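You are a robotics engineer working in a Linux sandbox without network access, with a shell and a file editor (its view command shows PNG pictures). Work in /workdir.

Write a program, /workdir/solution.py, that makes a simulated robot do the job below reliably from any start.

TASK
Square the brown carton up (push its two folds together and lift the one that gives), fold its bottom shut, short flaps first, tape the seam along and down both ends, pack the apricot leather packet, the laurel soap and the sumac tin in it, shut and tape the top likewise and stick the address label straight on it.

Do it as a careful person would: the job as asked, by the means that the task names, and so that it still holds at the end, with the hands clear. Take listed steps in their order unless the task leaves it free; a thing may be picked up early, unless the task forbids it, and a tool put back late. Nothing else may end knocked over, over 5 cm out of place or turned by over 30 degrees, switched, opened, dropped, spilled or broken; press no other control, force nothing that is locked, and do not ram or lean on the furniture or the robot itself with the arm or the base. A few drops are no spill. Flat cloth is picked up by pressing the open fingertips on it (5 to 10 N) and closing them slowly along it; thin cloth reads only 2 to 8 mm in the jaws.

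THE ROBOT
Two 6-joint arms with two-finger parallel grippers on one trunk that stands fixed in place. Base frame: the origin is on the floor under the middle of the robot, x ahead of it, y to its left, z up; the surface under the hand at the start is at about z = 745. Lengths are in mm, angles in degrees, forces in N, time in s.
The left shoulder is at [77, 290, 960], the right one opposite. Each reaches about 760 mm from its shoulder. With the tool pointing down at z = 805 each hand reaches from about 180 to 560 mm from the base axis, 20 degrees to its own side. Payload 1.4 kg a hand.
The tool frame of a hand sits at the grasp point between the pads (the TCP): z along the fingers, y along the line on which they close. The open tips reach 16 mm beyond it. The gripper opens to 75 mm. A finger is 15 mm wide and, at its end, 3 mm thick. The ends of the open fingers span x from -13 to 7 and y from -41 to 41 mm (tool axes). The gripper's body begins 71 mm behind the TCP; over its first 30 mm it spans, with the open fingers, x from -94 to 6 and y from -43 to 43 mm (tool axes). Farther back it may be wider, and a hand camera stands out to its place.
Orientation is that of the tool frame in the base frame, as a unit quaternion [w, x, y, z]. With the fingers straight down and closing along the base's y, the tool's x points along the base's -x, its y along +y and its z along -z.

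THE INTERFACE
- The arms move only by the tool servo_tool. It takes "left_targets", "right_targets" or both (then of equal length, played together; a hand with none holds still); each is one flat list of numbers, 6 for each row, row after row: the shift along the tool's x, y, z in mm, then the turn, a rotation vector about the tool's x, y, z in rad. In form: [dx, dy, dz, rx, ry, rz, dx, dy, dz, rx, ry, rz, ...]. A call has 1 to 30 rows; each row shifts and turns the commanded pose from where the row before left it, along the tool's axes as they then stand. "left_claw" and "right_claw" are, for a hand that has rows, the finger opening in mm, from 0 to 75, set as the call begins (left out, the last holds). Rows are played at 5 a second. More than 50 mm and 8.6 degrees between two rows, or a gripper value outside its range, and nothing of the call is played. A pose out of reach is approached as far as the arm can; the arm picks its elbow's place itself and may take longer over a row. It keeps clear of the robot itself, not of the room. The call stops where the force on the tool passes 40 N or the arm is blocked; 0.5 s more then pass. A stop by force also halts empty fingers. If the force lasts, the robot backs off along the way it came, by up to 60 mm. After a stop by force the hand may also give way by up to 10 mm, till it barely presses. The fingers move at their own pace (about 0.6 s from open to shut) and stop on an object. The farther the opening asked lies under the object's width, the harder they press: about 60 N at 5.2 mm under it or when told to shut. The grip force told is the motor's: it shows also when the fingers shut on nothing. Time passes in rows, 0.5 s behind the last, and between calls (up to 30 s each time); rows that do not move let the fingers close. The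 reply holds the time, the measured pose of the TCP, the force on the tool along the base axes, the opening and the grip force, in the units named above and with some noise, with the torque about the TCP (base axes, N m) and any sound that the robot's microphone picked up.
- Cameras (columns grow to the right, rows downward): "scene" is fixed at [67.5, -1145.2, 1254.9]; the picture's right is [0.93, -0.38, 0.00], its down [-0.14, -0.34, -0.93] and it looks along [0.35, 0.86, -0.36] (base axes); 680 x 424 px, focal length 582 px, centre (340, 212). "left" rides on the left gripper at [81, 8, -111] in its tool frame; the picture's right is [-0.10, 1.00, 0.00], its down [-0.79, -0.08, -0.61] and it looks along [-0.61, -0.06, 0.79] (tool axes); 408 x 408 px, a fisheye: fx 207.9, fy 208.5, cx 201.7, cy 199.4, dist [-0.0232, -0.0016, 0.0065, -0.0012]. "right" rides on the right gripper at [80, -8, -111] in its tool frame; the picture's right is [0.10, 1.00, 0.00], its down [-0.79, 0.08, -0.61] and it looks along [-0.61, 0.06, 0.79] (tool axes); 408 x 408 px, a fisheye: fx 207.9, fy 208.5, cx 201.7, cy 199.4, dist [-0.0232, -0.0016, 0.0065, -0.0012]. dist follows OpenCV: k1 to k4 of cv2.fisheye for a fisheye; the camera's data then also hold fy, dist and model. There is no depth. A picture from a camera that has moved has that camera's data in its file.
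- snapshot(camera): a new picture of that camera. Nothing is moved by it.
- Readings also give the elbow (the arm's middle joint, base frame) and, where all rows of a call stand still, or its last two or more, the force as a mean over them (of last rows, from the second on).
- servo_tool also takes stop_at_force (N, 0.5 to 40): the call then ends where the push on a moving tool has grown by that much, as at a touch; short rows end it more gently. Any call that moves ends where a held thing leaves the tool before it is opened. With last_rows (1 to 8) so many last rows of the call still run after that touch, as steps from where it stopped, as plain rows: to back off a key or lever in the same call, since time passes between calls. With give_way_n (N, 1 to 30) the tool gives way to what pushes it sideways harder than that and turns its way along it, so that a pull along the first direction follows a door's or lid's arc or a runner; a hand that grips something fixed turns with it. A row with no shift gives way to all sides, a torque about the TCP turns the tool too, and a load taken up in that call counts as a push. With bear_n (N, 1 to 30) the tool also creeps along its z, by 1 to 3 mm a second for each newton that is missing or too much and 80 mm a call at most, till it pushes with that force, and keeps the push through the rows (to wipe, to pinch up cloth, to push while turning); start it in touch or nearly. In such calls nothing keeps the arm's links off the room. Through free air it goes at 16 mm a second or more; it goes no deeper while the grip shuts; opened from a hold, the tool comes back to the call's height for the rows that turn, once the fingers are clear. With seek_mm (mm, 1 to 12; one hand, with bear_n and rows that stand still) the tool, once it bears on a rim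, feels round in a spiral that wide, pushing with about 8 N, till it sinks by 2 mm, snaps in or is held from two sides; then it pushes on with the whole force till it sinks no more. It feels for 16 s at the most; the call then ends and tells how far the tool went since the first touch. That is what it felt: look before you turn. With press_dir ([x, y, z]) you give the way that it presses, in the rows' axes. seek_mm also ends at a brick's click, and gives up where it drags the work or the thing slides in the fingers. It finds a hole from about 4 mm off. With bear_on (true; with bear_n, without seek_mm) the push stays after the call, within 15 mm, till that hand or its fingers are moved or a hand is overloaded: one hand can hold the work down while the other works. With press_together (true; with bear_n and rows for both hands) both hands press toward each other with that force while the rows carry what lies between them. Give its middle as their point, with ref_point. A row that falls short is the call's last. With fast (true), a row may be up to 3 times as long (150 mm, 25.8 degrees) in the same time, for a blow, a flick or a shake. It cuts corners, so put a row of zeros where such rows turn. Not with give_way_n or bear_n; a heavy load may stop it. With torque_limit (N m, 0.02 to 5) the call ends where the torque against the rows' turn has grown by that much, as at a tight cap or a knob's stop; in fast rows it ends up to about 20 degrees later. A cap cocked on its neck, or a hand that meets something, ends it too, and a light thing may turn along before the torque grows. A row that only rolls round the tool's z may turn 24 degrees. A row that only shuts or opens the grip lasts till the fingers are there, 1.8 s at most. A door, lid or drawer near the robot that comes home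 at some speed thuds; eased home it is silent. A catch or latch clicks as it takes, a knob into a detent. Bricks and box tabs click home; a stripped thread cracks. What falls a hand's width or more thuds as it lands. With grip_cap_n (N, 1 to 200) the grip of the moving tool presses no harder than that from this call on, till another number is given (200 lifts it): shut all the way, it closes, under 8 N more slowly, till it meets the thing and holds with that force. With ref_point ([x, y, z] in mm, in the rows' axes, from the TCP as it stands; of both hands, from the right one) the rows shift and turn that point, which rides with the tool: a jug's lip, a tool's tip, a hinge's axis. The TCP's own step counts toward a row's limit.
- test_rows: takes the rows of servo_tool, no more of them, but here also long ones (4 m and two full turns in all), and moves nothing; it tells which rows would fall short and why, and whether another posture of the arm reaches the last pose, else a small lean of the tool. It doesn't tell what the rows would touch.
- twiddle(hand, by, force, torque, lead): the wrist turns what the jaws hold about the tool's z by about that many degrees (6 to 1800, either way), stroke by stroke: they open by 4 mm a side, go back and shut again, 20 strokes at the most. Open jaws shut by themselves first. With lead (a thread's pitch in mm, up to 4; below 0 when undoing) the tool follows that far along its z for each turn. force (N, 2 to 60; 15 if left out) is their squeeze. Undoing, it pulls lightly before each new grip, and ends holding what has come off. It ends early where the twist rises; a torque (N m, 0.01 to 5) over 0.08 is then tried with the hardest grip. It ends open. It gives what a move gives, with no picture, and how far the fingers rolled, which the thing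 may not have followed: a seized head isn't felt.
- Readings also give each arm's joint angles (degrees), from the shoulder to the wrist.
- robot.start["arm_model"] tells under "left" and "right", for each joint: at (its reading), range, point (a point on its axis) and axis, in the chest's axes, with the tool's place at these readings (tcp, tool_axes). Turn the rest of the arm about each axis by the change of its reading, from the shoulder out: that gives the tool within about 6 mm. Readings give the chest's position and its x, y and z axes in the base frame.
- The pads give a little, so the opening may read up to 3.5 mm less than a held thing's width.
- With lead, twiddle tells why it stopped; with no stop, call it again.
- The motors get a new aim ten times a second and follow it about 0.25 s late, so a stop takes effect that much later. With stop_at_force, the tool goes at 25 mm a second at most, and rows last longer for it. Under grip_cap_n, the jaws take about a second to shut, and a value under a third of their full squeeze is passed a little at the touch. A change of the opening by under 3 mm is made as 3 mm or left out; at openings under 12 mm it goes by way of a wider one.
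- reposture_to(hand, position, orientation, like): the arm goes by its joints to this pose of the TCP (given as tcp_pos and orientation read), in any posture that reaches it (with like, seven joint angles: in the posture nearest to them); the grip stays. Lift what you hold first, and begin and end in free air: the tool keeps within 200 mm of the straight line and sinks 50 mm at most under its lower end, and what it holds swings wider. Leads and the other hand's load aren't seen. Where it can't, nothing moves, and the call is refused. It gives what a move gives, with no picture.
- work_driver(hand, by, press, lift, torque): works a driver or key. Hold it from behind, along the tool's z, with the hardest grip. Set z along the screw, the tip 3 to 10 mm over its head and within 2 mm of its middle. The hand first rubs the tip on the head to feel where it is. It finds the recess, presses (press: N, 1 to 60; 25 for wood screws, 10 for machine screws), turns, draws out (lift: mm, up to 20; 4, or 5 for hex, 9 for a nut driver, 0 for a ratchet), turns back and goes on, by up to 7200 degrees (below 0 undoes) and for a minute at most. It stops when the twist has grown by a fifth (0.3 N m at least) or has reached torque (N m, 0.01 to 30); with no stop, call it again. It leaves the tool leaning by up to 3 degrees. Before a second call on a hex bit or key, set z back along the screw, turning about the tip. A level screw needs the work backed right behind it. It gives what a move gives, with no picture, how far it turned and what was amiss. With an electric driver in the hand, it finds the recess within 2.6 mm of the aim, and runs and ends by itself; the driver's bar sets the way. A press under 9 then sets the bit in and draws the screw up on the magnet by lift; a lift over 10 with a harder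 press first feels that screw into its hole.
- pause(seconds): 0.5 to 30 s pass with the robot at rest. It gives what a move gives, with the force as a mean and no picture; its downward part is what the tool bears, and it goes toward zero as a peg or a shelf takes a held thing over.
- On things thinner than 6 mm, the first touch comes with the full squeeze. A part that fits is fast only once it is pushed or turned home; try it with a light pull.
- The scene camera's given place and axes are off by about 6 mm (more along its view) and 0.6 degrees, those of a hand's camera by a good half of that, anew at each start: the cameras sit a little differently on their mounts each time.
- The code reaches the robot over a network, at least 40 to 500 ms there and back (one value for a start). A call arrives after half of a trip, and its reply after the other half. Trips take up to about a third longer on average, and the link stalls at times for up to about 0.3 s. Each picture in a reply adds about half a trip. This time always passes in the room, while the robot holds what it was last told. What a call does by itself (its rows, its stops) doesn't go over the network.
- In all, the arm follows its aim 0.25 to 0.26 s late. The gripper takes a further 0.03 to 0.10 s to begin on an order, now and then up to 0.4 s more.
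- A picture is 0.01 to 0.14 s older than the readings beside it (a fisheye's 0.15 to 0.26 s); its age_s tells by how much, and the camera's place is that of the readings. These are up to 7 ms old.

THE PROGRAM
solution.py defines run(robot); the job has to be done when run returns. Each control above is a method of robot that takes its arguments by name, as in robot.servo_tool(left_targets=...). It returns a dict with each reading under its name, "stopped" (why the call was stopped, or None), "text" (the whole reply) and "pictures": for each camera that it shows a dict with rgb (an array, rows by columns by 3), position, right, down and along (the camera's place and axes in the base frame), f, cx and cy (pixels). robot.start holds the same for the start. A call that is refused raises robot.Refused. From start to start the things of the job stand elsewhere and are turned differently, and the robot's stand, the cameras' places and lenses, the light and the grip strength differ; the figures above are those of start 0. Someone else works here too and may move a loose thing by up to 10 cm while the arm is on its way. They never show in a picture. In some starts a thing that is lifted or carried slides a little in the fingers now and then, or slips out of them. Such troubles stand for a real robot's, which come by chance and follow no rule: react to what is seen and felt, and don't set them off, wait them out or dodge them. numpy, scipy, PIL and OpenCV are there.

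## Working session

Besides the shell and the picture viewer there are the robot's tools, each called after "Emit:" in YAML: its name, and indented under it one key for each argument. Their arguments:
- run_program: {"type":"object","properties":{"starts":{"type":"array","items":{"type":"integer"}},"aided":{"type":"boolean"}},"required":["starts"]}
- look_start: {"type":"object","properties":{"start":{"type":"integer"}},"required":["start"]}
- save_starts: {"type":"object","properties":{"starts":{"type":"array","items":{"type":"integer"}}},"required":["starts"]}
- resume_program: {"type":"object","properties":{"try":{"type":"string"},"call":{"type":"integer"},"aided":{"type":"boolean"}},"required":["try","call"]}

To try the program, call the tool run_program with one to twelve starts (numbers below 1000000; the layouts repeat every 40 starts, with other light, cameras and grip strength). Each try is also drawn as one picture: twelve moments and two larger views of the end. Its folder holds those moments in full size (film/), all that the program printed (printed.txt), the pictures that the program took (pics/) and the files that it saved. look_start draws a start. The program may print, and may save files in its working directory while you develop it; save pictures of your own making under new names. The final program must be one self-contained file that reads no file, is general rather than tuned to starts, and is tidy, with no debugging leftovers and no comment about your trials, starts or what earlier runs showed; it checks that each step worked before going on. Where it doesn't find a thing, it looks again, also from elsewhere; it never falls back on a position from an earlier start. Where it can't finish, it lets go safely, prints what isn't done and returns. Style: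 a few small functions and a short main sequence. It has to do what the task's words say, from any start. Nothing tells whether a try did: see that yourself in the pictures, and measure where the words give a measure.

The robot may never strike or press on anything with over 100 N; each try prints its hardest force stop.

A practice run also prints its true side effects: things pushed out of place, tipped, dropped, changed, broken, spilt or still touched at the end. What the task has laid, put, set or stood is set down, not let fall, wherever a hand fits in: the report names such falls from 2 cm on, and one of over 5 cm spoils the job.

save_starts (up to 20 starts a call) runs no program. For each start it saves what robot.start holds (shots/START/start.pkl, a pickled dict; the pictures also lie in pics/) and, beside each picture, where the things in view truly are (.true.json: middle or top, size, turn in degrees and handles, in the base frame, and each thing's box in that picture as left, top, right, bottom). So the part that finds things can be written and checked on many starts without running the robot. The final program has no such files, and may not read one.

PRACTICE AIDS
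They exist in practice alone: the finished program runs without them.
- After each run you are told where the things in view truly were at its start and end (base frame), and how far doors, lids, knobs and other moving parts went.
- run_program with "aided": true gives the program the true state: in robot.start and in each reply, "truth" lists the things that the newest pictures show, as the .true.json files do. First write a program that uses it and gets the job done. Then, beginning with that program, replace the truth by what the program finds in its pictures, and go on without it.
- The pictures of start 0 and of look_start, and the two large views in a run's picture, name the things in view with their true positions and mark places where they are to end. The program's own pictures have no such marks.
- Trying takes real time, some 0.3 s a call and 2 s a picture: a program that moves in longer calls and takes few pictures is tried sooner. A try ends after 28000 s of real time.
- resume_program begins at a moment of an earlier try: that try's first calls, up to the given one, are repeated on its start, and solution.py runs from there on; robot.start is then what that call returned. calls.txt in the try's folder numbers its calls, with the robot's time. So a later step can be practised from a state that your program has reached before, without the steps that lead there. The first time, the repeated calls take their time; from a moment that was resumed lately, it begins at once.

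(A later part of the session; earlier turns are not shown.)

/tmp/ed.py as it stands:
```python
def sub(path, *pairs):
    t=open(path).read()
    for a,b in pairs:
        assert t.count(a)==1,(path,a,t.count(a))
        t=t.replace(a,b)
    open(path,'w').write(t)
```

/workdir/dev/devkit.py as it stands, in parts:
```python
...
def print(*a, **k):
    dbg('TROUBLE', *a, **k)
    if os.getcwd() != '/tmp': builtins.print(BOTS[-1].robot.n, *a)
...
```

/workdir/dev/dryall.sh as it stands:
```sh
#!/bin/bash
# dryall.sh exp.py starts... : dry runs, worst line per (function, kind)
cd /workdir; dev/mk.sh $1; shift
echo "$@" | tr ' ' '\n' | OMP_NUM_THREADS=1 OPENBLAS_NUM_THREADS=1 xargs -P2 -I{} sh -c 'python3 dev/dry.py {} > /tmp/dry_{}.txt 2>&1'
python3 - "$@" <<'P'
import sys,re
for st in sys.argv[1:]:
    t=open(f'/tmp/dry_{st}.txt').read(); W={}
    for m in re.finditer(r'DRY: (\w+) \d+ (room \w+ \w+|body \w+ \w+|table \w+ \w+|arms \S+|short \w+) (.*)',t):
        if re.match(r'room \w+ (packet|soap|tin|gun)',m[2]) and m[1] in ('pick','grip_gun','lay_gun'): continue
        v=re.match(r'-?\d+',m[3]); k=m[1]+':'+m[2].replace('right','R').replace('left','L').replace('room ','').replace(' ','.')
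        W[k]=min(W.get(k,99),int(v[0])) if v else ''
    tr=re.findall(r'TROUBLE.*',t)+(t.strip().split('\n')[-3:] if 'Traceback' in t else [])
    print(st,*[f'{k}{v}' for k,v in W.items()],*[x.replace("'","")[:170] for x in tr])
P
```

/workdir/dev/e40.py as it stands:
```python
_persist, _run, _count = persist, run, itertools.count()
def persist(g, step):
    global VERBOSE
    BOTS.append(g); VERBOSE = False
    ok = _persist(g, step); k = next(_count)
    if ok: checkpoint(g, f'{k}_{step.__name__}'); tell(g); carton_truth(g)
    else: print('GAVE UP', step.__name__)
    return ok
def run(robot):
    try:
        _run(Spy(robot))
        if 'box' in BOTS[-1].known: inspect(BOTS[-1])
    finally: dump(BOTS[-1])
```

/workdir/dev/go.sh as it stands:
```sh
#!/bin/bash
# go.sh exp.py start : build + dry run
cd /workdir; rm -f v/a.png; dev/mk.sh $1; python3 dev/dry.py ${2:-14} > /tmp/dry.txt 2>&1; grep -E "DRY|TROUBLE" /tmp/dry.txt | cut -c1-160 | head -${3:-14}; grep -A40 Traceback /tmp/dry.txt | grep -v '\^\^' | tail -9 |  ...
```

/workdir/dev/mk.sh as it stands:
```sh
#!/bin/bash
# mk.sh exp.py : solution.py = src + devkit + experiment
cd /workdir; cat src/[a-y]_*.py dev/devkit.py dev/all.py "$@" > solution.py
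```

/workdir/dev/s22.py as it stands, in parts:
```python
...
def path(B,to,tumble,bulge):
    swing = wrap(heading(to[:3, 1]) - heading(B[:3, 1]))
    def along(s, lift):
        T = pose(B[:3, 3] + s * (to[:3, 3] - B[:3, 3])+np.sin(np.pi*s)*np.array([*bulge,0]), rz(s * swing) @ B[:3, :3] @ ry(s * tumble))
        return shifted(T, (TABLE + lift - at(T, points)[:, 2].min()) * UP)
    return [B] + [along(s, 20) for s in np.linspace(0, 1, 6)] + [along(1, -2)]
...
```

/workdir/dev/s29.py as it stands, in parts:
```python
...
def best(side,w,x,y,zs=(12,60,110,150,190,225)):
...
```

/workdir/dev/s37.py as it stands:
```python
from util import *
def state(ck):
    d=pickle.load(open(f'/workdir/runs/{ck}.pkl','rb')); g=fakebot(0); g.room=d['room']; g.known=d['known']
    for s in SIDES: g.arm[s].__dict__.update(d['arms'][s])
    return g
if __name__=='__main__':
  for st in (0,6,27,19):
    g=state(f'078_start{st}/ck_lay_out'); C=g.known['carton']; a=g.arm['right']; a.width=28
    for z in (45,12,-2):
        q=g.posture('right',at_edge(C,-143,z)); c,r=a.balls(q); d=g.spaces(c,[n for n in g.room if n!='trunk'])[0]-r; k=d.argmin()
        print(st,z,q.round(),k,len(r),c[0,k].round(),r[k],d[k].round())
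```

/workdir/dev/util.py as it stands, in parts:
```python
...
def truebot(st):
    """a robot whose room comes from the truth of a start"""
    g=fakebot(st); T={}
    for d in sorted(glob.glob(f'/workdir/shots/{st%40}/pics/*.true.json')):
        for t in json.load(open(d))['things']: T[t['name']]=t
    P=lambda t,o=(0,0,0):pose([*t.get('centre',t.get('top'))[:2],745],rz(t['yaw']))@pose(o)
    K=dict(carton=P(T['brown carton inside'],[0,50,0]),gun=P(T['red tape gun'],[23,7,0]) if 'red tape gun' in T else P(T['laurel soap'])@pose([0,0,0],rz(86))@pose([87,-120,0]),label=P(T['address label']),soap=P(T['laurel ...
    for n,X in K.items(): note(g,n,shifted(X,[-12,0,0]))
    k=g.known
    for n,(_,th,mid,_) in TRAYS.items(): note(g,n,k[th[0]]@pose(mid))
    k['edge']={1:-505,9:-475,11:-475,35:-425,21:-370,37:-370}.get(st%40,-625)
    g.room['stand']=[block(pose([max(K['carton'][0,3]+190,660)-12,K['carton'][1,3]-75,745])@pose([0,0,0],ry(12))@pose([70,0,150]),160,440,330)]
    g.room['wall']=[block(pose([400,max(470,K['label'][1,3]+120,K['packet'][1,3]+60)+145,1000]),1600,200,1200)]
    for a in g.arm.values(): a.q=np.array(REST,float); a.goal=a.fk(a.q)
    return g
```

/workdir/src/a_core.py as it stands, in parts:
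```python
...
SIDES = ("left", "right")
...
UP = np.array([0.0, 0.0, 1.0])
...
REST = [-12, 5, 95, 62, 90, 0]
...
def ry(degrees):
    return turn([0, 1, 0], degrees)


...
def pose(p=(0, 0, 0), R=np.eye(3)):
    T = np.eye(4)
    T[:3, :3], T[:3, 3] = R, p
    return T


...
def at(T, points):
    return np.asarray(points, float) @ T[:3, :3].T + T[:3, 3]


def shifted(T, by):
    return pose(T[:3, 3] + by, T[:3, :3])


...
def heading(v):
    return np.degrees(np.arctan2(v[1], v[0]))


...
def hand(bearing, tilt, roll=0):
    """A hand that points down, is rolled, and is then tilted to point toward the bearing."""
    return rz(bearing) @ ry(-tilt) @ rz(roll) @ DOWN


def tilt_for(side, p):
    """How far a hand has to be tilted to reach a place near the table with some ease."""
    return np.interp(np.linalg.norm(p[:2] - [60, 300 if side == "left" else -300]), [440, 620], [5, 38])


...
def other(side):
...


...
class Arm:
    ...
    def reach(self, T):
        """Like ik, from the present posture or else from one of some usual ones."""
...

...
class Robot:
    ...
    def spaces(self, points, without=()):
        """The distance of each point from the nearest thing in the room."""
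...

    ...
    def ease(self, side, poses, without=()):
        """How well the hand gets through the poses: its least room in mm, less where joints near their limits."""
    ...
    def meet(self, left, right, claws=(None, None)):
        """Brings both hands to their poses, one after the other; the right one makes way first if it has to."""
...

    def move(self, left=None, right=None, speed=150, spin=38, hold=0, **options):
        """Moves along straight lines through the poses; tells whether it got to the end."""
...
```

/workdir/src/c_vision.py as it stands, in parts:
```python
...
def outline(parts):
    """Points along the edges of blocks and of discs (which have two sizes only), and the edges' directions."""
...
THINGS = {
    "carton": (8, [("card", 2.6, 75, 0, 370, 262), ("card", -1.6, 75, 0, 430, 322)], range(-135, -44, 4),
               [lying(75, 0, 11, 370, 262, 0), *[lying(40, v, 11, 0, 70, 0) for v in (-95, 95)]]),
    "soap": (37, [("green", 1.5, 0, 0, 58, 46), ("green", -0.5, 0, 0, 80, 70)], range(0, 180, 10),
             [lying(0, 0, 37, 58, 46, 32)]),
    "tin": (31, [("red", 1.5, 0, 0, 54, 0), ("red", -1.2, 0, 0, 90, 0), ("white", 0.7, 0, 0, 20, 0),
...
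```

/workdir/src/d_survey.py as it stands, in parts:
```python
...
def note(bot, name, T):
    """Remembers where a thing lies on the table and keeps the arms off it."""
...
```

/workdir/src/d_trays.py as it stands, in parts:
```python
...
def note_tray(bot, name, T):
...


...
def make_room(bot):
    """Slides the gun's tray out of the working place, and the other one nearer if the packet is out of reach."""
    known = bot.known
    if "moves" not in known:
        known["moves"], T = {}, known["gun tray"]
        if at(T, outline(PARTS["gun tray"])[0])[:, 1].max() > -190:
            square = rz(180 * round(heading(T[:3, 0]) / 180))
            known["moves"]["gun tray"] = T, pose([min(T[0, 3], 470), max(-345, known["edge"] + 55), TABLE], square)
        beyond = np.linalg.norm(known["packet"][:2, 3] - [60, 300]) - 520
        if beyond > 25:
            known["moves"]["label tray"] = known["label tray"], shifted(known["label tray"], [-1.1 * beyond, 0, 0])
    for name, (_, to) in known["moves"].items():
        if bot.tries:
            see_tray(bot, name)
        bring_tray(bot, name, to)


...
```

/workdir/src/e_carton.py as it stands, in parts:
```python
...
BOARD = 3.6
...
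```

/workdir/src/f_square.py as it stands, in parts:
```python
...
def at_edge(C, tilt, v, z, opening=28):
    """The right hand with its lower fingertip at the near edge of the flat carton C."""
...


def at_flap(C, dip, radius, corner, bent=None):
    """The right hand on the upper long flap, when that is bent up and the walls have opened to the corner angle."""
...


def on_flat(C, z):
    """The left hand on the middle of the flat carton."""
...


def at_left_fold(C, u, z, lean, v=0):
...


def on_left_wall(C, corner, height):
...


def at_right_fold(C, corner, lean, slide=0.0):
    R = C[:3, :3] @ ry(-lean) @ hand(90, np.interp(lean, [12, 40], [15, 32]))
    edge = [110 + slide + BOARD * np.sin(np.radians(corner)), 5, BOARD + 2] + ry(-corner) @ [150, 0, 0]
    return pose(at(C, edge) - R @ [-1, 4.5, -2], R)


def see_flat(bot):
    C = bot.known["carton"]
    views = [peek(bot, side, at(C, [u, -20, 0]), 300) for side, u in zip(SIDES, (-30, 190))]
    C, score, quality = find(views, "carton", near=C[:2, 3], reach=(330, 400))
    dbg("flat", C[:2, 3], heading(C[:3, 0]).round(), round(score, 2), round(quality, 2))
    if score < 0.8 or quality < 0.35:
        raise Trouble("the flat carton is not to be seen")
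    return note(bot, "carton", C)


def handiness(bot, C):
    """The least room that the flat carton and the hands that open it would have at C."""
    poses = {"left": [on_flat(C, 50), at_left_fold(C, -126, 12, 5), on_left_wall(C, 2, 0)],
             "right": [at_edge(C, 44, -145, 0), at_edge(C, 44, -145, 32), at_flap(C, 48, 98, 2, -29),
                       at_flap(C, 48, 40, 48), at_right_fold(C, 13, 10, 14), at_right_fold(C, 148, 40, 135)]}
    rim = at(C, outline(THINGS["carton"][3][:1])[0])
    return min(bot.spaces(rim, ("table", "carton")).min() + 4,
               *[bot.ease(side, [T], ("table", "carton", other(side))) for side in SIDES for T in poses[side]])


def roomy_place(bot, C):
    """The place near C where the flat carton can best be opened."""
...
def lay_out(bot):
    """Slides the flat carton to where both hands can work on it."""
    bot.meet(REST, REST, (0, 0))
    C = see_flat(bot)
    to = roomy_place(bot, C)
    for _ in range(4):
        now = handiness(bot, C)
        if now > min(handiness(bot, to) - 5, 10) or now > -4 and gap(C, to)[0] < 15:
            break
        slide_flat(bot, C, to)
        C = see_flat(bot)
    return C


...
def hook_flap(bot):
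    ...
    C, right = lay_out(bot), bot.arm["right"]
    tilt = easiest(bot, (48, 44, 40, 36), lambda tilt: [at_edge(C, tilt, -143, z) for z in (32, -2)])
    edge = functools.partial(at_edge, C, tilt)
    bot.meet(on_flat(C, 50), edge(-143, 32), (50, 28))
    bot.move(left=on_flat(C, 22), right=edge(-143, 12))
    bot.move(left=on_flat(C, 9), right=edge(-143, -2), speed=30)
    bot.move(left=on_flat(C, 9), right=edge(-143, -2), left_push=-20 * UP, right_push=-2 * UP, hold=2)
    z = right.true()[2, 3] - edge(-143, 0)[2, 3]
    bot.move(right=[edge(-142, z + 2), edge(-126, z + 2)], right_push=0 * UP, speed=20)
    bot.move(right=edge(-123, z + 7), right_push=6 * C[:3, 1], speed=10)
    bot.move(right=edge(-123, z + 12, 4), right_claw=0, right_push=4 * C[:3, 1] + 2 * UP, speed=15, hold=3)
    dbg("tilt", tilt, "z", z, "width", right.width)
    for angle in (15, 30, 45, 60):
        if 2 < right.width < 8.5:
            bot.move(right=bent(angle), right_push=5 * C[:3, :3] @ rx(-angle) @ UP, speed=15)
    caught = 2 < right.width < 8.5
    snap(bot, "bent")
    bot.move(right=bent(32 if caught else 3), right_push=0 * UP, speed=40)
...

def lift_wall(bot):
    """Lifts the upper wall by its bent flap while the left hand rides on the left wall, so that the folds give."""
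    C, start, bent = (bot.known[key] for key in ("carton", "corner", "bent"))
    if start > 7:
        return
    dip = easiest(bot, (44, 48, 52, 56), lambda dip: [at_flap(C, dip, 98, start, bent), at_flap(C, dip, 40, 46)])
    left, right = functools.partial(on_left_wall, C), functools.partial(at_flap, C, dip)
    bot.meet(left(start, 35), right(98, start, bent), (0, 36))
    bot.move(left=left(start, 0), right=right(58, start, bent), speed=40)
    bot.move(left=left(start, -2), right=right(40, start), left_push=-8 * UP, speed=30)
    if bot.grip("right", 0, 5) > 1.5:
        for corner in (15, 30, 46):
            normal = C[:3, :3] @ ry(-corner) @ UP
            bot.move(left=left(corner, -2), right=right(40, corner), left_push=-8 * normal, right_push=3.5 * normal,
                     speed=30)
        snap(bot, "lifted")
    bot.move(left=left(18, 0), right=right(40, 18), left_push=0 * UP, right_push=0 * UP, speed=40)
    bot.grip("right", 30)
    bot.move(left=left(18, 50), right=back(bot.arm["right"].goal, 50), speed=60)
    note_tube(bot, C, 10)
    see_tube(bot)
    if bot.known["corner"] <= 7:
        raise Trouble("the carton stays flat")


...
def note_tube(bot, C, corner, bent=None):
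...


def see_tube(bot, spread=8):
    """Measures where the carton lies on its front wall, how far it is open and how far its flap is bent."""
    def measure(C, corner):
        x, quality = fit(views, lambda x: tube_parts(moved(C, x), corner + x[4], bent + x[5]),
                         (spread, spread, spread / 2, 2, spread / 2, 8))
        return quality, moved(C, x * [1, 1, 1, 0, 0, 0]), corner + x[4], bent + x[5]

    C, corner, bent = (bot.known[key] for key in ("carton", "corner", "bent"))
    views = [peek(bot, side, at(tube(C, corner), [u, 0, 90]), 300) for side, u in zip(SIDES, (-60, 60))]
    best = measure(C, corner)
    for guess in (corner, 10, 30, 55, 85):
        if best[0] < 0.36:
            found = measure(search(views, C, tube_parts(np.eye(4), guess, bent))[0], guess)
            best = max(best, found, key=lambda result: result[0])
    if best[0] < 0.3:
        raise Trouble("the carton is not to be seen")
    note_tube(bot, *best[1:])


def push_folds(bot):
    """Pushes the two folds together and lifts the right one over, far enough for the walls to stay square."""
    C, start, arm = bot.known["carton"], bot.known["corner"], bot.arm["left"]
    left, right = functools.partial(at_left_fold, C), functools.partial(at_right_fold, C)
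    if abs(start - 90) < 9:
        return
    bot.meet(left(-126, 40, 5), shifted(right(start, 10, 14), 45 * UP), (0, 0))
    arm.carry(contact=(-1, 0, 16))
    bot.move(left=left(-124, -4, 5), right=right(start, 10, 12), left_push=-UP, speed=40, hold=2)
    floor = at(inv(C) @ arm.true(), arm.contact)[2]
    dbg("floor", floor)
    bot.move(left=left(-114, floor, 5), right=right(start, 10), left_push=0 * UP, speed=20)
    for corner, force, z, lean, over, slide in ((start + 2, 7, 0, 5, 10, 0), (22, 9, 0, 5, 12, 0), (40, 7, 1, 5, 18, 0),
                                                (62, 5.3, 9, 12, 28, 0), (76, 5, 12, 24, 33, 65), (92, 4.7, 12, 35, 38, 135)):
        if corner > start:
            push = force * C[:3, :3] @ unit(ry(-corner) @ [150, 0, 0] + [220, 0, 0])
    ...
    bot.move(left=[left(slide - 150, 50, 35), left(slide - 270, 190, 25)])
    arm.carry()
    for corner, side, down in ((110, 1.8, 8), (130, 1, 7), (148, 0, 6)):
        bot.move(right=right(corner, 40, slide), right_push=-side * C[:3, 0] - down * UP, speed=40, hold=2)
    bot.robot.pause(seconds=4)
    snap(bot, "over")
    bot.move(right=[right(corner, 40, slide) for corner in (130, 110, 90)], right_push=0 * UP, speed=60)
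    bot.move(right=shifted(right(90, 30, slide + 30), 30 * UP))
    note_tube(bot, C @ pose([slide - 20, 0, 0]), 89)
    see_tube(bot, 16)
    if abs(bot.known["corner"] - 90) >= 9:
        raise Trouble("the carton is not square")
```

```bash
cd /workdir/dev; python3 - <<'E'
import sys; sys.path.insert(0,'/tmp')
from ed import sub
sub('/workdir/src/f_square.py',
('''    poses = {"left": [on_flat(C, 50), at_left_fold(C, -126, 12, 5), on_left_wall(C, 2, 0)],
             "right": [at_edge(C, 44, -145, 0), at_edge(C, 44, -145, 32), at_flap(C, 48, 98, 2, -29),
                       at_flap(C, 48, 40, 48), at_right_fold(C, 13, 10, 14), at_right_fold(C, 148, 40, 135)]}
''','''    poses = {"left": [on_flat(C, 50), at_left_fold(C, -126, 0, 5), on_left_wall(C, 2, 0)],
             "right": [at_edge(C, 44, -145, 0), at_edge(C, 44, -145, 32), at_flap(C, 48, 98, 2, -29),
                       at_flap(C, 48, 40, 48), at_right_fold(C, 13, 10, 14), over_right_fold(C, 15),
                       at_right_fold(C, 148, 40, 135)]}
'''),
('''def see_flat(bot):''','''def over_right_fold(C, corner):
    return shifted(at_right_fold(C, corner, 10, 14), 30 * UP)


def see_flat(bot):'''),
('''    bot.move(right=[edge(-142, z + 2), edge(-126, z + 2)], right_push=0 * UP, speed=20)
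''','''    bot.move(right=edge(-144, z + 3), right_push=0 * UP, speed=20)
    bot.move(right=edge(-126, z + 2.5), speed=20)
'''),
('''    for guess in (corner, 10, 30, 55, 85):
        if best[0] < 0.36:
''','''    for guess, enough in ((corner, 0.43), (10, 0.36), (30, 0.36), (55, 0.36), (90, 0.36)):
        if best[0] < enough:
'''),
('''    C, start, arm = bot.known["carton"], bot.known["corner"], bot.arm["left"]
    left, right = functools.partial(at_left_fold, C), functools.partial(at_right_fold, C)
    if abs(start - 90) < 9:
        return
    bot.meet(left(-126, 40, 5), shifted(right(start, 10, 14), 45 * UP), (0, 0))
''','''    lift_wall(bot)
    C, start, arm = bot.known["carton"], bot.known["corner"], bot.arm["left"]
    left, right = functools.partial(at_left_fold, C), functools.partial(at_right_fold, C)
    if start > 81:
        return
    bot.meet(left(-126, 40, 5), over_right_fold(C, start), (0, 0))
'''),
('''    note_tube(bot, C @ pose([slide - 20, 0, 0]), 89)
    see_tube(bot, 16)
    if abs(bot.known["corner"] - 90) >= 9:
''','''    note_tube(bot, C @ pose([slide - 30, 7, 0]), 92)
    see_tube(bot, 12)
    if bot.known["corner"] <= 81:
'''))
sub('/workdir/dev/util.py',
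("{1:-505,9:-475,11:-475,35:-425,21:-370,37:-370}.get(st%40,-625)","{1:-505,33:-520,9:-475,11:-475,35:-425,21:-376,37:-360}.get(st%40,-610)"))
E
ls ../runs | grep -E "^0(7[5-9]|8)" | sed 's/.*start//' | awk '{print $1%40}' | sort -n | uniq | tr '\n' ' '; cat > s57.py <<'E'
from s37 import *
from multiprocessing import Pool
dbg=lambda *a:None
import util; util.dbg=dbg
def parts(bot,C):
    poses = {"left": [on_flat(C, 50), at_left_fold(C, -126, 0, 5), on_left_wall(C, 2, 0)],
             "right": [at_edge(C, 44, -145, 0), at_edge(C, 44, -145, 32), at_flap(C, 48, 98, 2, -29),
                       at_flap(C, 48, 40, 48), at_right_fold(C, 13, 10, 14), over_right_fold(C, 15),
                       at_right_fold(C, 148, 40, 135)]}
    rim = at(C, outline(THINGS["carton"][3][:1])[0])
    return [round(bot.spaces(rim, ("table", "carton")).min() + 4)]+[round(bot.ease(side, [T], ("table", "carton", other(side)))) for side in SIDES for T in poses[side]]
def one(st):
    R=[d for d in sorted(glob.glob('/workdir/runs/08[45]_start*')) if int(d.split('start')[-1])%40==st and os.path.exists(d+'/ck_1_make_room.pkl')]
    if R: g=state(R[-1].split('/')[-1]+'/ck_1_make_room')
    else: g=truebot(st)
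    for a in g.arm.values(): a.width=0; a.q=np.array(REST,float)
    if abs(heading(g.known['gun'][:3,0]))>120: note(g,'gun',pose(g.known['gun tray'][:3,3]+[-10,42,0]))
    C=g.known['carton']; to=roomy_place(g,C)
    return f"{st}{'*' if R else ' '} {C[:2,3].round()} {heading(C[:3,0]):.0f} now {handiness(g,C):.0f} -> {to[:2,3].round()} {heading(to[:3,0]):.0f} {parts(g,to)}"
if __name__=='__main__':
    with Pool(2) as p:
        for l in p.imap(one,[int(a) for a in sys.argv[1:]] or range(40)): print(l,flush=True)
E
time OMP_NUM_THREADS=1 python3 s57.py
```

```text
0 1 2 3 4 5 6 7 8 9 10 11 12 13 14 16 18 19 21 23 26 27 31 33 35 37 38 39 0* [394. -27.] -80 now -117 -> [448. -45.] -81 [4, 89, 5, 24, 7, 5, 19, 71, 11, 46, 115]
1* [447. 111.] -88 now -72 -> [449. 110.] -73 [43, 115, 69, 85, 20, 20, 48, 33, 58, 76, 86]
2  [407. -53.] -91 now -175 -> [490. -39.] -89 [19, 85, 19, 36, 24, 23, 20, 40, 20, 50, 105]
3* [415. -17.] -107 now -170 -> [487. -56.] -90 [12, 86, 11, 27, 17, 16, 14, 43, 12, 32, 109]
4  [438. -17.] -103 now -115 -> [482.  -3.] -88 [24, 90, 49, 66, 27, 30, 20, 26, 23, 42, 100]
5  [438. -47.] -82 now -51 -> [469. -17.] -84 [20, 89, 77, 94, 21, 20, 20, 46, 34, 57, 107]
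6  [364. -69.] -107 now -227 -> [479. -13.] -87 [20, 89, 62, 74, 26, 26, 20, 36, 78, 92, 103]
7* [433. -19.] -90 now -93 -> [461.  14.] -84 [31, 99, 32, 32, 23, 26, 20, 26, 21, 39, 106]
8* [394.   6.] -75 now -71 -> [434.  52.] -79 [20, 112, 34, 66, 21, 21, 22, 40, 31, 56, 105]
9* [527. 132.] -88 now -92 -> [505.  96.] -81 [20, 104, 73, 91, 33, 33, 32, 22, 42, 63, 27]
10* [407.  -9.] -91 now -140 -> [465.  23.] -86 [27, 100, 83, 78, 24, 32, 20, 26, 23, 42, 101]
11* [434. 122.] -102 now -172 -> [435. 122.] -68 [59, 121, 89, 66, 25, 25, 57, 43, 85, 95, 91]
12* [483. -26.] -86 now -2 -> [499. -19.] -86 [7, 87, 6, 14, 39, 39, 37, 44, 11, 32, 102]
13* [443.   1.] -108 now -164 -> [460.  27.] -86 [19, 103, 20, 26, 23, 30, 17, 17, 50, 69, 102]
14* [483. -32.] -90 now 13 -> [489. -34.] -89 [23, 91, 22, 34, 27, 25, 20, 29, 28, 54, 109]
15  [431. -46.] -96 now -150 -> [498. -49.] -90 [15, 84, 16, 33, 25, 24, 21, 40, 14, 34, 105]
16  [484. -35.] -102 now -60 -> [450. -13.] -73 [19, 88, 19, 53, 22, 22, 49, 86, 58, 73, 113]
17  [447.  -9.] -114 now -200 -> [469. -13.] -85 [21, 89, 51, 69, 22, 22, 20, 43, 42, 63, 106]
18* [440.  -5.] -91 now -72 -> [479.  21.] -88 [21, 96, 13, 30, 27, 38, 24, 26, 13, 34, 97]
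19  [388. -22.] -67 now -67 -> [471.  -6.] -85 [21, 90, 26, 42, 25, 24, 20, 38, 49, 66, 105]
20  [429. -35.] -94 now -137 -> [495. -17.] -92 [15, 88, 14, 15, 28, 31, 19, 21, 14, 44, 98]
21* [474. 208.] -116 now -253 -> [439. 169.] -66 [24, 124, 99, 68, 20, 20, 51, 37, 63, 40, 32]
22  [461. -37.] -96 now -80 -> [478. -29.] -86 [20, 87, 31, 54, 22, 21, 20, 44, 25, 44, 107]
23* [441. -55.] -118 now -216 -> [465.  13.] -89 [11, 98, 11, 25, 22, 26, 11, 15, 79, 86, 102]
24  [493. -19.] -70 now -21 -> [465. -18.] -74 [21, 86, 25, 61, 30, 30, 45, 86, 38, 60, 110]
25  [407. -40.] -80 now -101 -> [461.  -6.] -83 [21, 90, 56, 78, 21, 20, 21, 46, 62, 79, 107]
26* [447.  13.] -88 now -6 -> [433.  17.] -81 [7, 107, 11, 52, 13, 11, 8, 43, 17, 39, 113]
27  [379.   0.] -100 now -163 -> [446.  16.] -80 [25, 99, 50, 74, 21, 20, 21, 45, 33, 56, 107]
28  [466. -11.] -85 now 11 -> [468.   7.] -85 [31, 92, 39, 54, 25, 27, 20, 33, 21, 50, 102]
29  [426. -46.] -104 now -146 -> [489. -18.] -89 [21, 88, 84, 101, 28, 29, 20, 29, 47, 64, 101]
30  [382.  -5.] -79 now -113 -> [441.  23.] -79 [28, 102, 52, 76, 21, 20, 20, 44, 45, 65, 106]
31  [445. -12.] -97 now -86 -> [472.   9.] -86 [21, 92, 48, 27, 26, 29, 20, 28, 23, 42, 101]
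32  [415.   2.] -85 now -86 -> [457. -16.] -82 [21, 89, 15, 47, 17, 16, 21, 54, 15, 36, 110]
33* [483.  80.] -82 now 13 -> [461.  81.] -79 [21, 111, 87, 107, 23, 23, 33, 20, 26, 53, 90]
34  [462. -13.] -68 now -27 -> [464. -12.] -82 [22, 89, 59, 66, 21, 20, 23, 51, 35, 52, 108]
35* [563. 164.] -117 now -198 -> [509.  88.] -82 [41, 101, 106, 116, 36, 36, 29, 20, 33, 57, 26]
36  [428.  -5.] -92 now -100 -> [430.  30.] -75 [22, 104, 20, 54, 20, 20, 27, 55, 36, 53, 108]
37* [469. 242.] -88 now -124 -> [443. 165.] -67 [52, 122, 104, 73, 22, 22, 53, 40, 71, 56, 26]
38* [377. -42.] -87 now -199 -> [463.  -8.] -83 [33, 93, 77, 93, 22, 20, 20, 54, 32, 51, 110]
39* [451. -53.] -98 now -118 -> [469. -20.] -84 [23, 92, 58, 75, 21, 20, 21, 43, 43, 64, 111]
real	1m11.961s
user	2m19.353s
sys	0m0.129s
```

```bash
cd /workdir/dev; cat > s42.py <<'E'
from s37 import *
for st in (77,61):
    g=state(f'085_start{st}/ck_4_lift_wall'); C=g.known['carton']; k=g.known['corner']; print(C[:3,3],heading(C[:3,0]),k, 'before',state(f'085_start{st}/ck_3_hook_flap').known['carton'][:2,3])
    for up in (45,30,15,0):
        T=shifted(at_right_fold(C,k,10,14),up*UP); q,miss=g.arm['right'].reach(T); print(up,T[:3,3],q,round(miss,1))
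E
python3 s42.py; grep -E "^flat|^roomy|C\[" ../runs/085_start77/dev.txt | cut -c1-150 | head; grep -E "^flat|^roomy|C\[" ../runs/085_start61/dev.txt | cut -c1-150 | head
```

```text
[438.2 170.4 745. ] -63.587852061789214 8.959596532180642 before [431.7 167.9]
45 [565.7 -76.1 817.6] [27.  84.8  4.3 76.8 99.8 -2.1] 5.6
30 [565.7 -76.1 802.6] [27.  83.5  9.  72.2 99.8 -2.1] 2.7
15 [565.7 -76.1 787.6] [27.  82.8 13.8 68.2 99.8 -2.1] 0.4
0 [565.7 -76.1 772.6] [27.  81.  21.  62.9 99.8 -2.1] 0.0
[447.  169.6 745. ] -65.17226662556797 10.987683218430359 before [444.5 166.1]
45 [567.3 -79.7 822.8] [ 26.6  78.   16.   70.1 100.1  -1.1] 6.5
30 [567.3 -79.7 807.8] [ 26.6  75.7  24.1  64.8 100.1  -1. ] 3.9
15 [567.3 -79.7 792.8] [ 26.6  84.3  10.   70.7 100.1  -0.9] 1.7
0 [567.3 -79.7 777.8] [ 26.6  84.1  13.7  67.2 100.1  -0.9] 0.2
flat [468.  241.9] -88.0 1.22 0.54
roomy [444.5 163.1] -67.0 22 now -123
flat [431.7 167.9] -65.0 1.22 0.52
     C[485 212 747]y-115t0 eeder[389 522 787]y110t0
flat [473.8 206.2] -117.0 1.31 0.47
roomy [441.6 167.5] -66.0 21 now -260
flat [408.2 162. ] -67.0 1.29 0.59
flat [444.5 166.1] -66.0 1.28 0.59
     B167 Bb-28 C[458 172 747]y-65t0 L13 R13
     C[458 196 747]y-67t0 eeder[369 523 787]y102t0 label[402 530 825]y102t0
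```

```bash
cd /workdir/dev; python3 - <<'E'
import sys; sys.path.insert(0,'/tmp')
from ed import sub
sub('/workdir/src/f_square.py',
('''    R = C[:3, :3] @ ry(-lean) @ hand(90, np.interp(lean, [12, 40], [15, 32]))
    edge = [110 + slide + BOARD * np.sin(np.radians(corner)), 5, BOARD + 2] + ry(-corner) @ [150, 0, 0]
    return pose(at(C, edge) - R @ [-1, 4.5, -2], R)
''','''    edge = [110 + slide + BOARD * np.sin(np.radians(corner)), 5, BOARD + 2] + ry(-corner) @ [150, 0, 0]
    tilt = np.interp(lean, [12, 40], [max(15, tilt_for("right", at(C, [265, 0, 0]))), 32])
    R = C[:3, :3] @ ry(-lean) @ hand(90, tilt)
    return pose(at(C, edge) - R @ [-1, 4.5, -2], R)
'''),
('or now > -4 and gap','or now > 1 and gap'))
sub('/workdir/src/d_trays.py',
('''    """Slides the gun's tray out of the working place, and the other one nearer if the packet is out of reach."""
    known = bot.known
    if "moves" not in known:
''','''    """Slides the gun's tray aside if it cramps the work, and the other one nearer if the packet is out of reach."""
    known = bot.known
    bot.meet(REST, REST, (0, 0))
    if "moves" not in known:
'''),
('''        beyond = np.linalg''','''        elif handiness(bot, roomy_place(bot, known["carton"])) < 12:
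            known["moves"]["gun tray"] = T, shifted(T, [0, -40, 0])
        beyond = np.linalg'''))
sub('/workdir/dev/s57.py',
("    C=g.known['carton']; to=roomy_place(g,C)\n","    C=g.known['carton']; to=roomy_place(g,C)\n    if handiness(g,to)<12: note_tray(g,'gun tray',shifted(g.known['gun tray'],[0,-40,0])); to=roomy_place(g,C); st=f'{st}+'\n"))
E
OMP_NUM_THREADS=1 python3 s57.py 0 3 12 23 26 18 21 37; cd ..; time dev/dryall.sh dev/e39.py 0 8 9 11 21 26 35 37 1 33 12 14
```

```text
0+* [394. -27.] -80 now -117 -> [397. -46.] -60 [21, 90, 37, 21, 21, 20, 46, 105, 47, 67, 127]
3+* [415. -17.] -107 now -170 -> [478. -62.] -87 [14, 84, 16, 34, 16, 15, 20, 59, 40, 58, 113]
12+* [483. -26.] -86 now 8 -> [502. -28.] -93 [24, 88, 21, 23, 29, 32, 21, 22, 20, 43, 100]
23+* [441. -55.] -118 now -216 -> [465.  13.] -89 [11, 98, 11, 25, 22, 26, 11, 15, 79, 86, 102]
26+* [447.  13.] -88 now -6 -> [448.  -4.] -74 [21, 96, 22, 62, 22, 20, 43, 84, 44, 61, 116]
18* [440.  -5.] -91 now -72 -> [479.  21.] -88 [21, 96, 13, 30, 27, 38, 24, 26, 13, 34, 97]
21* [474. 208.] -116 now -253 -> [439. 169.] -66 [23, 124, 99, 68, 21, 21, 52, 38, 85, 93, 33]
37* [469. 242.] -88 now -124 -> [427. 178.] -65 [62, 126, 86, 56, 21, 21, 52, 39, 84, 93, 21]
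0
8
9
11
21 drag_tray:L.label-9 let_go:L.label-9 hook_flap:arms.cmd4
26 drag_tray:R.tin0
35
37 hook_flap:arms.cmd4
1
33 drag_tray:R.soap-2 let_go:R.soap-2
12
14
real	4m28.061s
user	8m19.801s
sys	0m23.896s
```

```bash
cd /workdir; sed -i 's/roomy_place(bot, known\["carton"\])) < 12/roomy_place(bot, known["carton"])) < 10/' src/d_trays.py
dev/go.sh dev/e40.py 26
```

```text
DRY: drag_tray 51 room right tin 0 [ 444. -329.  769.]
DRY: grip_gun 308 room right gun -14 [ 367. -507.  769.]
DRY: lay_gun 369 room right gun -14 [ 364. -507.  766.]
DRY: grip_gun 635 room right gun -14 [ 367. -507.  769.]
DRY: lay_gun 694 room right gun -14 [ 364. -507.  766.]
TROUBLE Done.
built
```

Emit:
run_program:
  starts: [117,101,106,89,115,91,90,40,52,48,15,20]
  aided: true

```text
start 117: the program ran to its end; ended at 2513 s after 1034 calls; force stops 0; side effects: none; picture: runs/086_start117/film.png
truly, at the start (base frame, mm): apricot leather packet middle [443.0, 517.0, 760.0], turned -78.0 degrees; brown carton inside top [423.0, 236.0, 823.0], turned -88.0 degrees; laurel soap middle [518.0, -239.0, 766.0], turned 99.0 degrees; sumac tin middle [418.0, -250.0, 763.0], turned 95.0 degrees; address label middle [578.0, 546.0, 825.0], turned -78.0 degrees; red tape gun middle [444.0, -117.0, 779.0], turned -175.0 degrees; tape gun tray middle [446.0, -162.0, 751.0], turned 95.0 degrees; brown carton left bottom flap middle [382.0, 270.0, 753.0], turned to 0.0 degrees (shut 90.0, open 0.0); brown carton front bottom flap middle [379.0, 235.0, 747.0], turned to 0.0 degrees (shut 90.0, open 0.0); label tray middle [536.0, 537.0, 751.0], turned -78.0 degrees
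truly, at the end (base frame, mm): brown carton middle [418.0, 29.0, 802.0], turned -165.0 degrees; address label middle [379.0, 141.0, 860.0], turned -79.0 degrees; brown carton left top flap middle [467.0, 120.0, 849.0], turned to 97.4 degrees (shut 90.0, open 0.0); brown carton back top flap middle [383.0, 139.0, 858.0], turned to 90.5 degrees (shut 90.0, open 0.0); brown carton front top flap middle [408.0, 66.0, 858.0], turned to 90.4 degrees (shut 90.0, open 0.0); brown carton left wall middle [504.0, 131.0, 802.0], turned to 87.7 degrees (shut 90.0, open 0.0); brown carton right top flap middle [323.0, 85.0, 850.0], turned to 96.7 degrees (shut 90.0, open 0.0); brown carton back wall middle [373.0, 176.0, 802.0], turned to 92.3 degrees (shut 90.0, open 0.0); brown carton right wall middle [287.0, 75.0, 802.0], turned to 87.7 degrees (shut 90.0, open 0.0); red tape gun middle [446.0, -124.0, 779.0], turned -172.0 degrees; tape gun tray middle [446.0, -166.0, 751.0], turned 95.0 degrees; label tray middle [536.0, 537.0, 751.0], turned -78.0 degrees; label feeder middle [611.0, 553.0, 787.0], turned -78.0 degrees; carton leaflet middle [818.0, 94.0, 878.0], turned -94.0 degrees
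truly, parts that move: brown carton left bottom flap turns from 90 (shut) to 0 (open) degrees: 0 at the start, 0 to 156.5 on the way, 89.7 at the end; brown carton front bottom flap turns from 90 (shut) to 0 (open) degrees: 0 at the start, 0 to 90.5 on the way, 90 at the end; brown carton back bottom flap turns from 90 (shut) to 0 (open) degrees: 0 at the start, -58.2 to 90.5 on the way, 90 at the end; brown carton right bottom flap turns from 90 (shut) to 0 (open) degrees: -0 at the start, -0 to 159.5 on the way, 89.7 at the end; brown carton back wall turns from 90 (shut) to 0 (open) degrees: 178 at the start, 45 to 178 on the way, 92.3 at the end; brown carton right wall turns from 90 (shut) to 0 (open) degrees: 2 at the start, 2 to 135 on the way, 87.7 at the end; brown carton back top flap turns from 90 (shut) to 0 (open) degrees: 0 at the start, -8 to 90.6 on the way, 90.5 at the end; brown carton left wall turns from 90 (shut) to 0 (open) degrees: 2 at the start, 2 to 135 on the way, 87.7 at the end
705 tape: the roller has lost the top
769 tape: the roller has lost the top
1025 Done.

start 101: the program ran to its end; ended at 708 s after 424 calls; force stops 0; side effects: none; picture: runs/086_start101/film.png
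truly, at the start (base frame, mm): apricot leather packet middle [682.0, 570.0, 760.0], turned 102.0 degrees; brown carton inside top [440.0, 234.0, 823.0], turned -115.0 degrees; laurel soap middle [504.0, -294.0, 766.0], turned 86.0 degrees; sumac tin middle [405.0, -283.0, 763.0], turned 82.0 degrees; address label middle [547.0, 541.0, 825.0], turned 102.0 degrees; red tape gun middle [458.0, -159.0, 779.0], turned 172.0 degrees; tape gun tray middle [451.0, -203.0, 751.0], turned 82.0 degrees; label feeder middle [515.0, 534.0, 787.0], turned 102.0 degrees; brown carton left bottom flap middle [419.0, 283.0, 753.0], turned to 0.0 degrees (shut 90.0, open 0.0); brown carton front bottom flap middle [400.0, 252.0, 747.0], turned to 0.0 degrees (shut 90.0, open 0.0)
truly, at the end (base frame, mm): brown carton middle [484.0, 218.0, 747.0], turned -115.0 degrees; apricot leather packet middle [668.0, 577.0, 760.0], turned 104.0 degrees; brown carton inside top [439.0, 238.0, 823.0], turned -115.0 degrees; laurel soap middle [509.0, -293.0, 766.0], turned 88.0 degrees; sumac tin middle [409.0, -284.0, 763.0], turned 84.0 degrees; address label middle [535.0, 543.0, 825.0], turned 104.0 degrees; brown carton left bottom flap middle [417.0, 287.0, 753.0], turned to 0.0 degrees (shut 90.0, open 0.0); brown carton front bottom flap middle [399.0, 257.0, 747.0], turned to 0.0 degrees (shut 90.0, open 0.0); label feeder middle [503.0, 535.0, 787.0], turned 104.0 degrees; brown carton left wall middle [499.0, 250.0, 753.0], turned to 2.0 degrees (shut 90.0, open 0.0); red tape gun middle [459.0, -160.0, 779.0], turned 174.0 degrees; tape gun tray middle [453.0, -204.0, 751.0], turned 84.0 degrees; brown carton back bottom flap middle [336.0, 121.0, 756.0], turned to 0.0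 degrees (shut 90.0, open 0.0); brown carton left top flap middle [581.0, 212.0, 753.0], turned to 0.0 degrees (shut 90.0, open 0.0); label tray middle [576.0, 554.0, 751.0], turned 104.0 degrees; brown carton front top flap middle [570.0, 178.0, 747.0], turned to 0.0 degrees (shut 90.0, open 0.0)
truly, parts that move: brown carton left bottom flap turns from 90 (shut) to 0 (open) degrees: 0 at the start, 0 to 0 on the way, 0 at the end; brown carton front bottom flap turns from 90 (shut) to 0 (open) degrees: 0 at the start, 0 to 0 on the way, 0 at the end; brown carton back wall turns from 90 (shut) to 0 (open) degrees: 178 at the start, 178 to 178 on the way, 178 at the end; brown carton right wall turns from 90 (shut) to 0 (open) degrees: 2 at the start, 2 to 2 on the way, 2 at the end; brown carton back top flap turns from 90 (shut) to 0 (open) degrees: 0 at the start, 0 to 0 on the way, -0 at the end; brown carton back bottom flap turns from 90 (shut) to 0 (open) degrees: 0 at the start, 0 to 0 on the way, 0 at the end; brown carton right bottom flap turns from 90 (shut) to 0 (open) degrees: -0 at the start, -0 to -0 on the way, -0 at the end; brown carton front top flap turns from 90 (shut) to 0 (open) degrees: 0 at the start, 0 to 0 on the way, 0 at the end
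120 make_room: the label tray does not slide
202 make_room: the label tray does not slide
283 make_room: the label tray does not slide
361 make_room: the label tray does not slide
369 GAVE UP make_room
424 Not done: looking over the table; squaring the carton up; folding its bottom shut; taping its bottom; turning it over; packing it; folding its top shut; taping its top; sticking the label on

start 106: the program ran to its end; ended at 1998 s after 925 calls; force stops 0; side effects: none; picture: runs/086_start106/film.png
truly, at the start (base frame, mm): apricot leather packet middle [477.0, 382.0, 760.0], turned -157.0 degrees; brown carton inside top [400.0, 2.0, 823.0], turned -90.0 degrees; laurel soap middle [385.0, -317.0, 766.0], turned -93.0 degrees; sumac tin middle [485.0, -326.0, 763.0], turned -97.0 degrees; address label middle [531.0, 255.0, 825.0], turned -157.0 degrees; brown carton left bottom flap middle [360.0, 37.0, 753.0], turned to 0.0 degrees (shut 90.0, open 0.0); brown carton back bottom flap middle [356.0, -148.0, 756.0], turned to 0.0 degrees (shut 90.0, open 0.0); brown carton right bottom flap middle [360.0, -183.0, 749.0], turned to -0.0 degrees (shut 90.0, open 0.0); brown carton front bottom flap middle [356.0, 2.0, 747.0], turned to 0.0 degrees (shut 90.0, open 0.0); brown carton left wall middle [450.0, 37.0, 753.0], turned to 2.0 degrees (shut 90.0, open 0.0); brown carton back wall middle [450.0, -148.0, 756.0], turned to 178.0 degrees (shut 90.0, open 0.0); brown carton right wall middle [450.0, -183.0, 749.0], turned to 2.0 degrees (shut 90.0, open 0.0); label feeder middle [543.0, 225.0, 787.0], turned -157.0 degrees; brown carton left top flap middle [540.0, 37.0, 753.0], turned to 0.0 degrees (shut 90.0, open 0.0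); label tray middle [514.0, 295.0, 751.0], turned -157.0 degrees; brown carton back top flap middle [544.0, -148.0, 756.0], turned to 0.0 degrees (shut 90.0, open 0.0)
truly, at the end (base frame, mm): brown carton middle [421.0, -128.0, 802.0], turned 178.0 degrees; address label middle [531.0, 255.0, 825.0], turned -157.0 degrees; brown carton front top flap middle [422.0, -97.0, 881.0], turned to 52.2 degrees (shut 90.0, open 0.0); brown carton left top flap middle [495.0, -54.0, 851.0], turned to 95.3 degrees (shut 90.0, open 0.0); brown carton back top flap middle [420.0, -5.0, 881.0], turned to 53.6 degrees (shut 90.0, open 0.0); brown carton right top flap middle [347.0, -47.0, 849.0], turned to 97.8 degrees (shut 90.0, open 0.0); brown carton back wall middle [421.0, 26.0, 802.0], turned to 92.1 degrees (shut 90.0, open 0.0); brown carton front bottom flap middle [422.0, -89.0, 747.0], turned to 90.0 degrees (shut 90.0, open 0.0); brown carton right wall middle [309.0, -47.0, 802.0], turned to 87.9 degrees (shut 90.0, open 0.0); label tray middle [514.0, 295.0, 751.0], turned -157.0 degrees; balcony door left sash middle [589.0, 541.0, 1107.0], slid to 0.0 (shut 0.0, open 600.0); label feeder middle [543.0, 225.0, 787.0], turned -157.0 degrees; carton leaflet middle [792.0, -147.0, 878.0], turned -95.0 degrees; tape gun tray middle [438.0, -407.0, 751.0], turned -97.0 degrees; red tape gun middle [425.0, -449.0, 779.0], turned -7.0 degrees
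truly, parts that move: brown carton left bottom flap turns from 90 (shut) to 0 (open) degrees: 0 at the start, 0 to 157.6 on the way, 89.7 at the end; brown carton back bottom flap turns from 90 (shut) to 0 (open) degrees: 0 at the start, -62.1 to 90.5 on the way, 90 at the end; brown carton right bottom flap turns from 90 (shut) to 0 (open) degrees: -0 at the start, -0 to 158 on the way, 89.7 at the end; brown carton front bottom flap turns from 90 (shut) to 0 (open) degrees: 0 at the start, 0 to 90.5 on the way, 90 at the end; brown carton left wall turns from 90 (shut) to 0 (open) degrees: 2 at the start, 2 to 135 on the way, 87.9 at the end; brown carton back wall turns from 90 (shut) to 0 (open) degrees: 178 at the start, 45 to 178 on the way, 92.1 at the end; brown carton right wall turns from 90 (shut) to 0 (open) degrees: 2 at the start, 2 to 135 on the way, 87.9 at the end; brown carton left top flap turns from 90 (shut) to 0 (open) degrees: 0 at the start, -2.3 to 157 on the way, 95.3 at the end
664 tape: the roller has lost the top
730 tape: the roller has lost the top
795 tape: the roller has lost the top
863 tape: no tape is laid on the top
878 GAVE UP tape
916 Not done: taping its top; sticking the label on

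start 89: the program ran to its end; ended at 1996 s after 889 calls; force stops 0; side effects: none; picture: runs/086_start89/film.png
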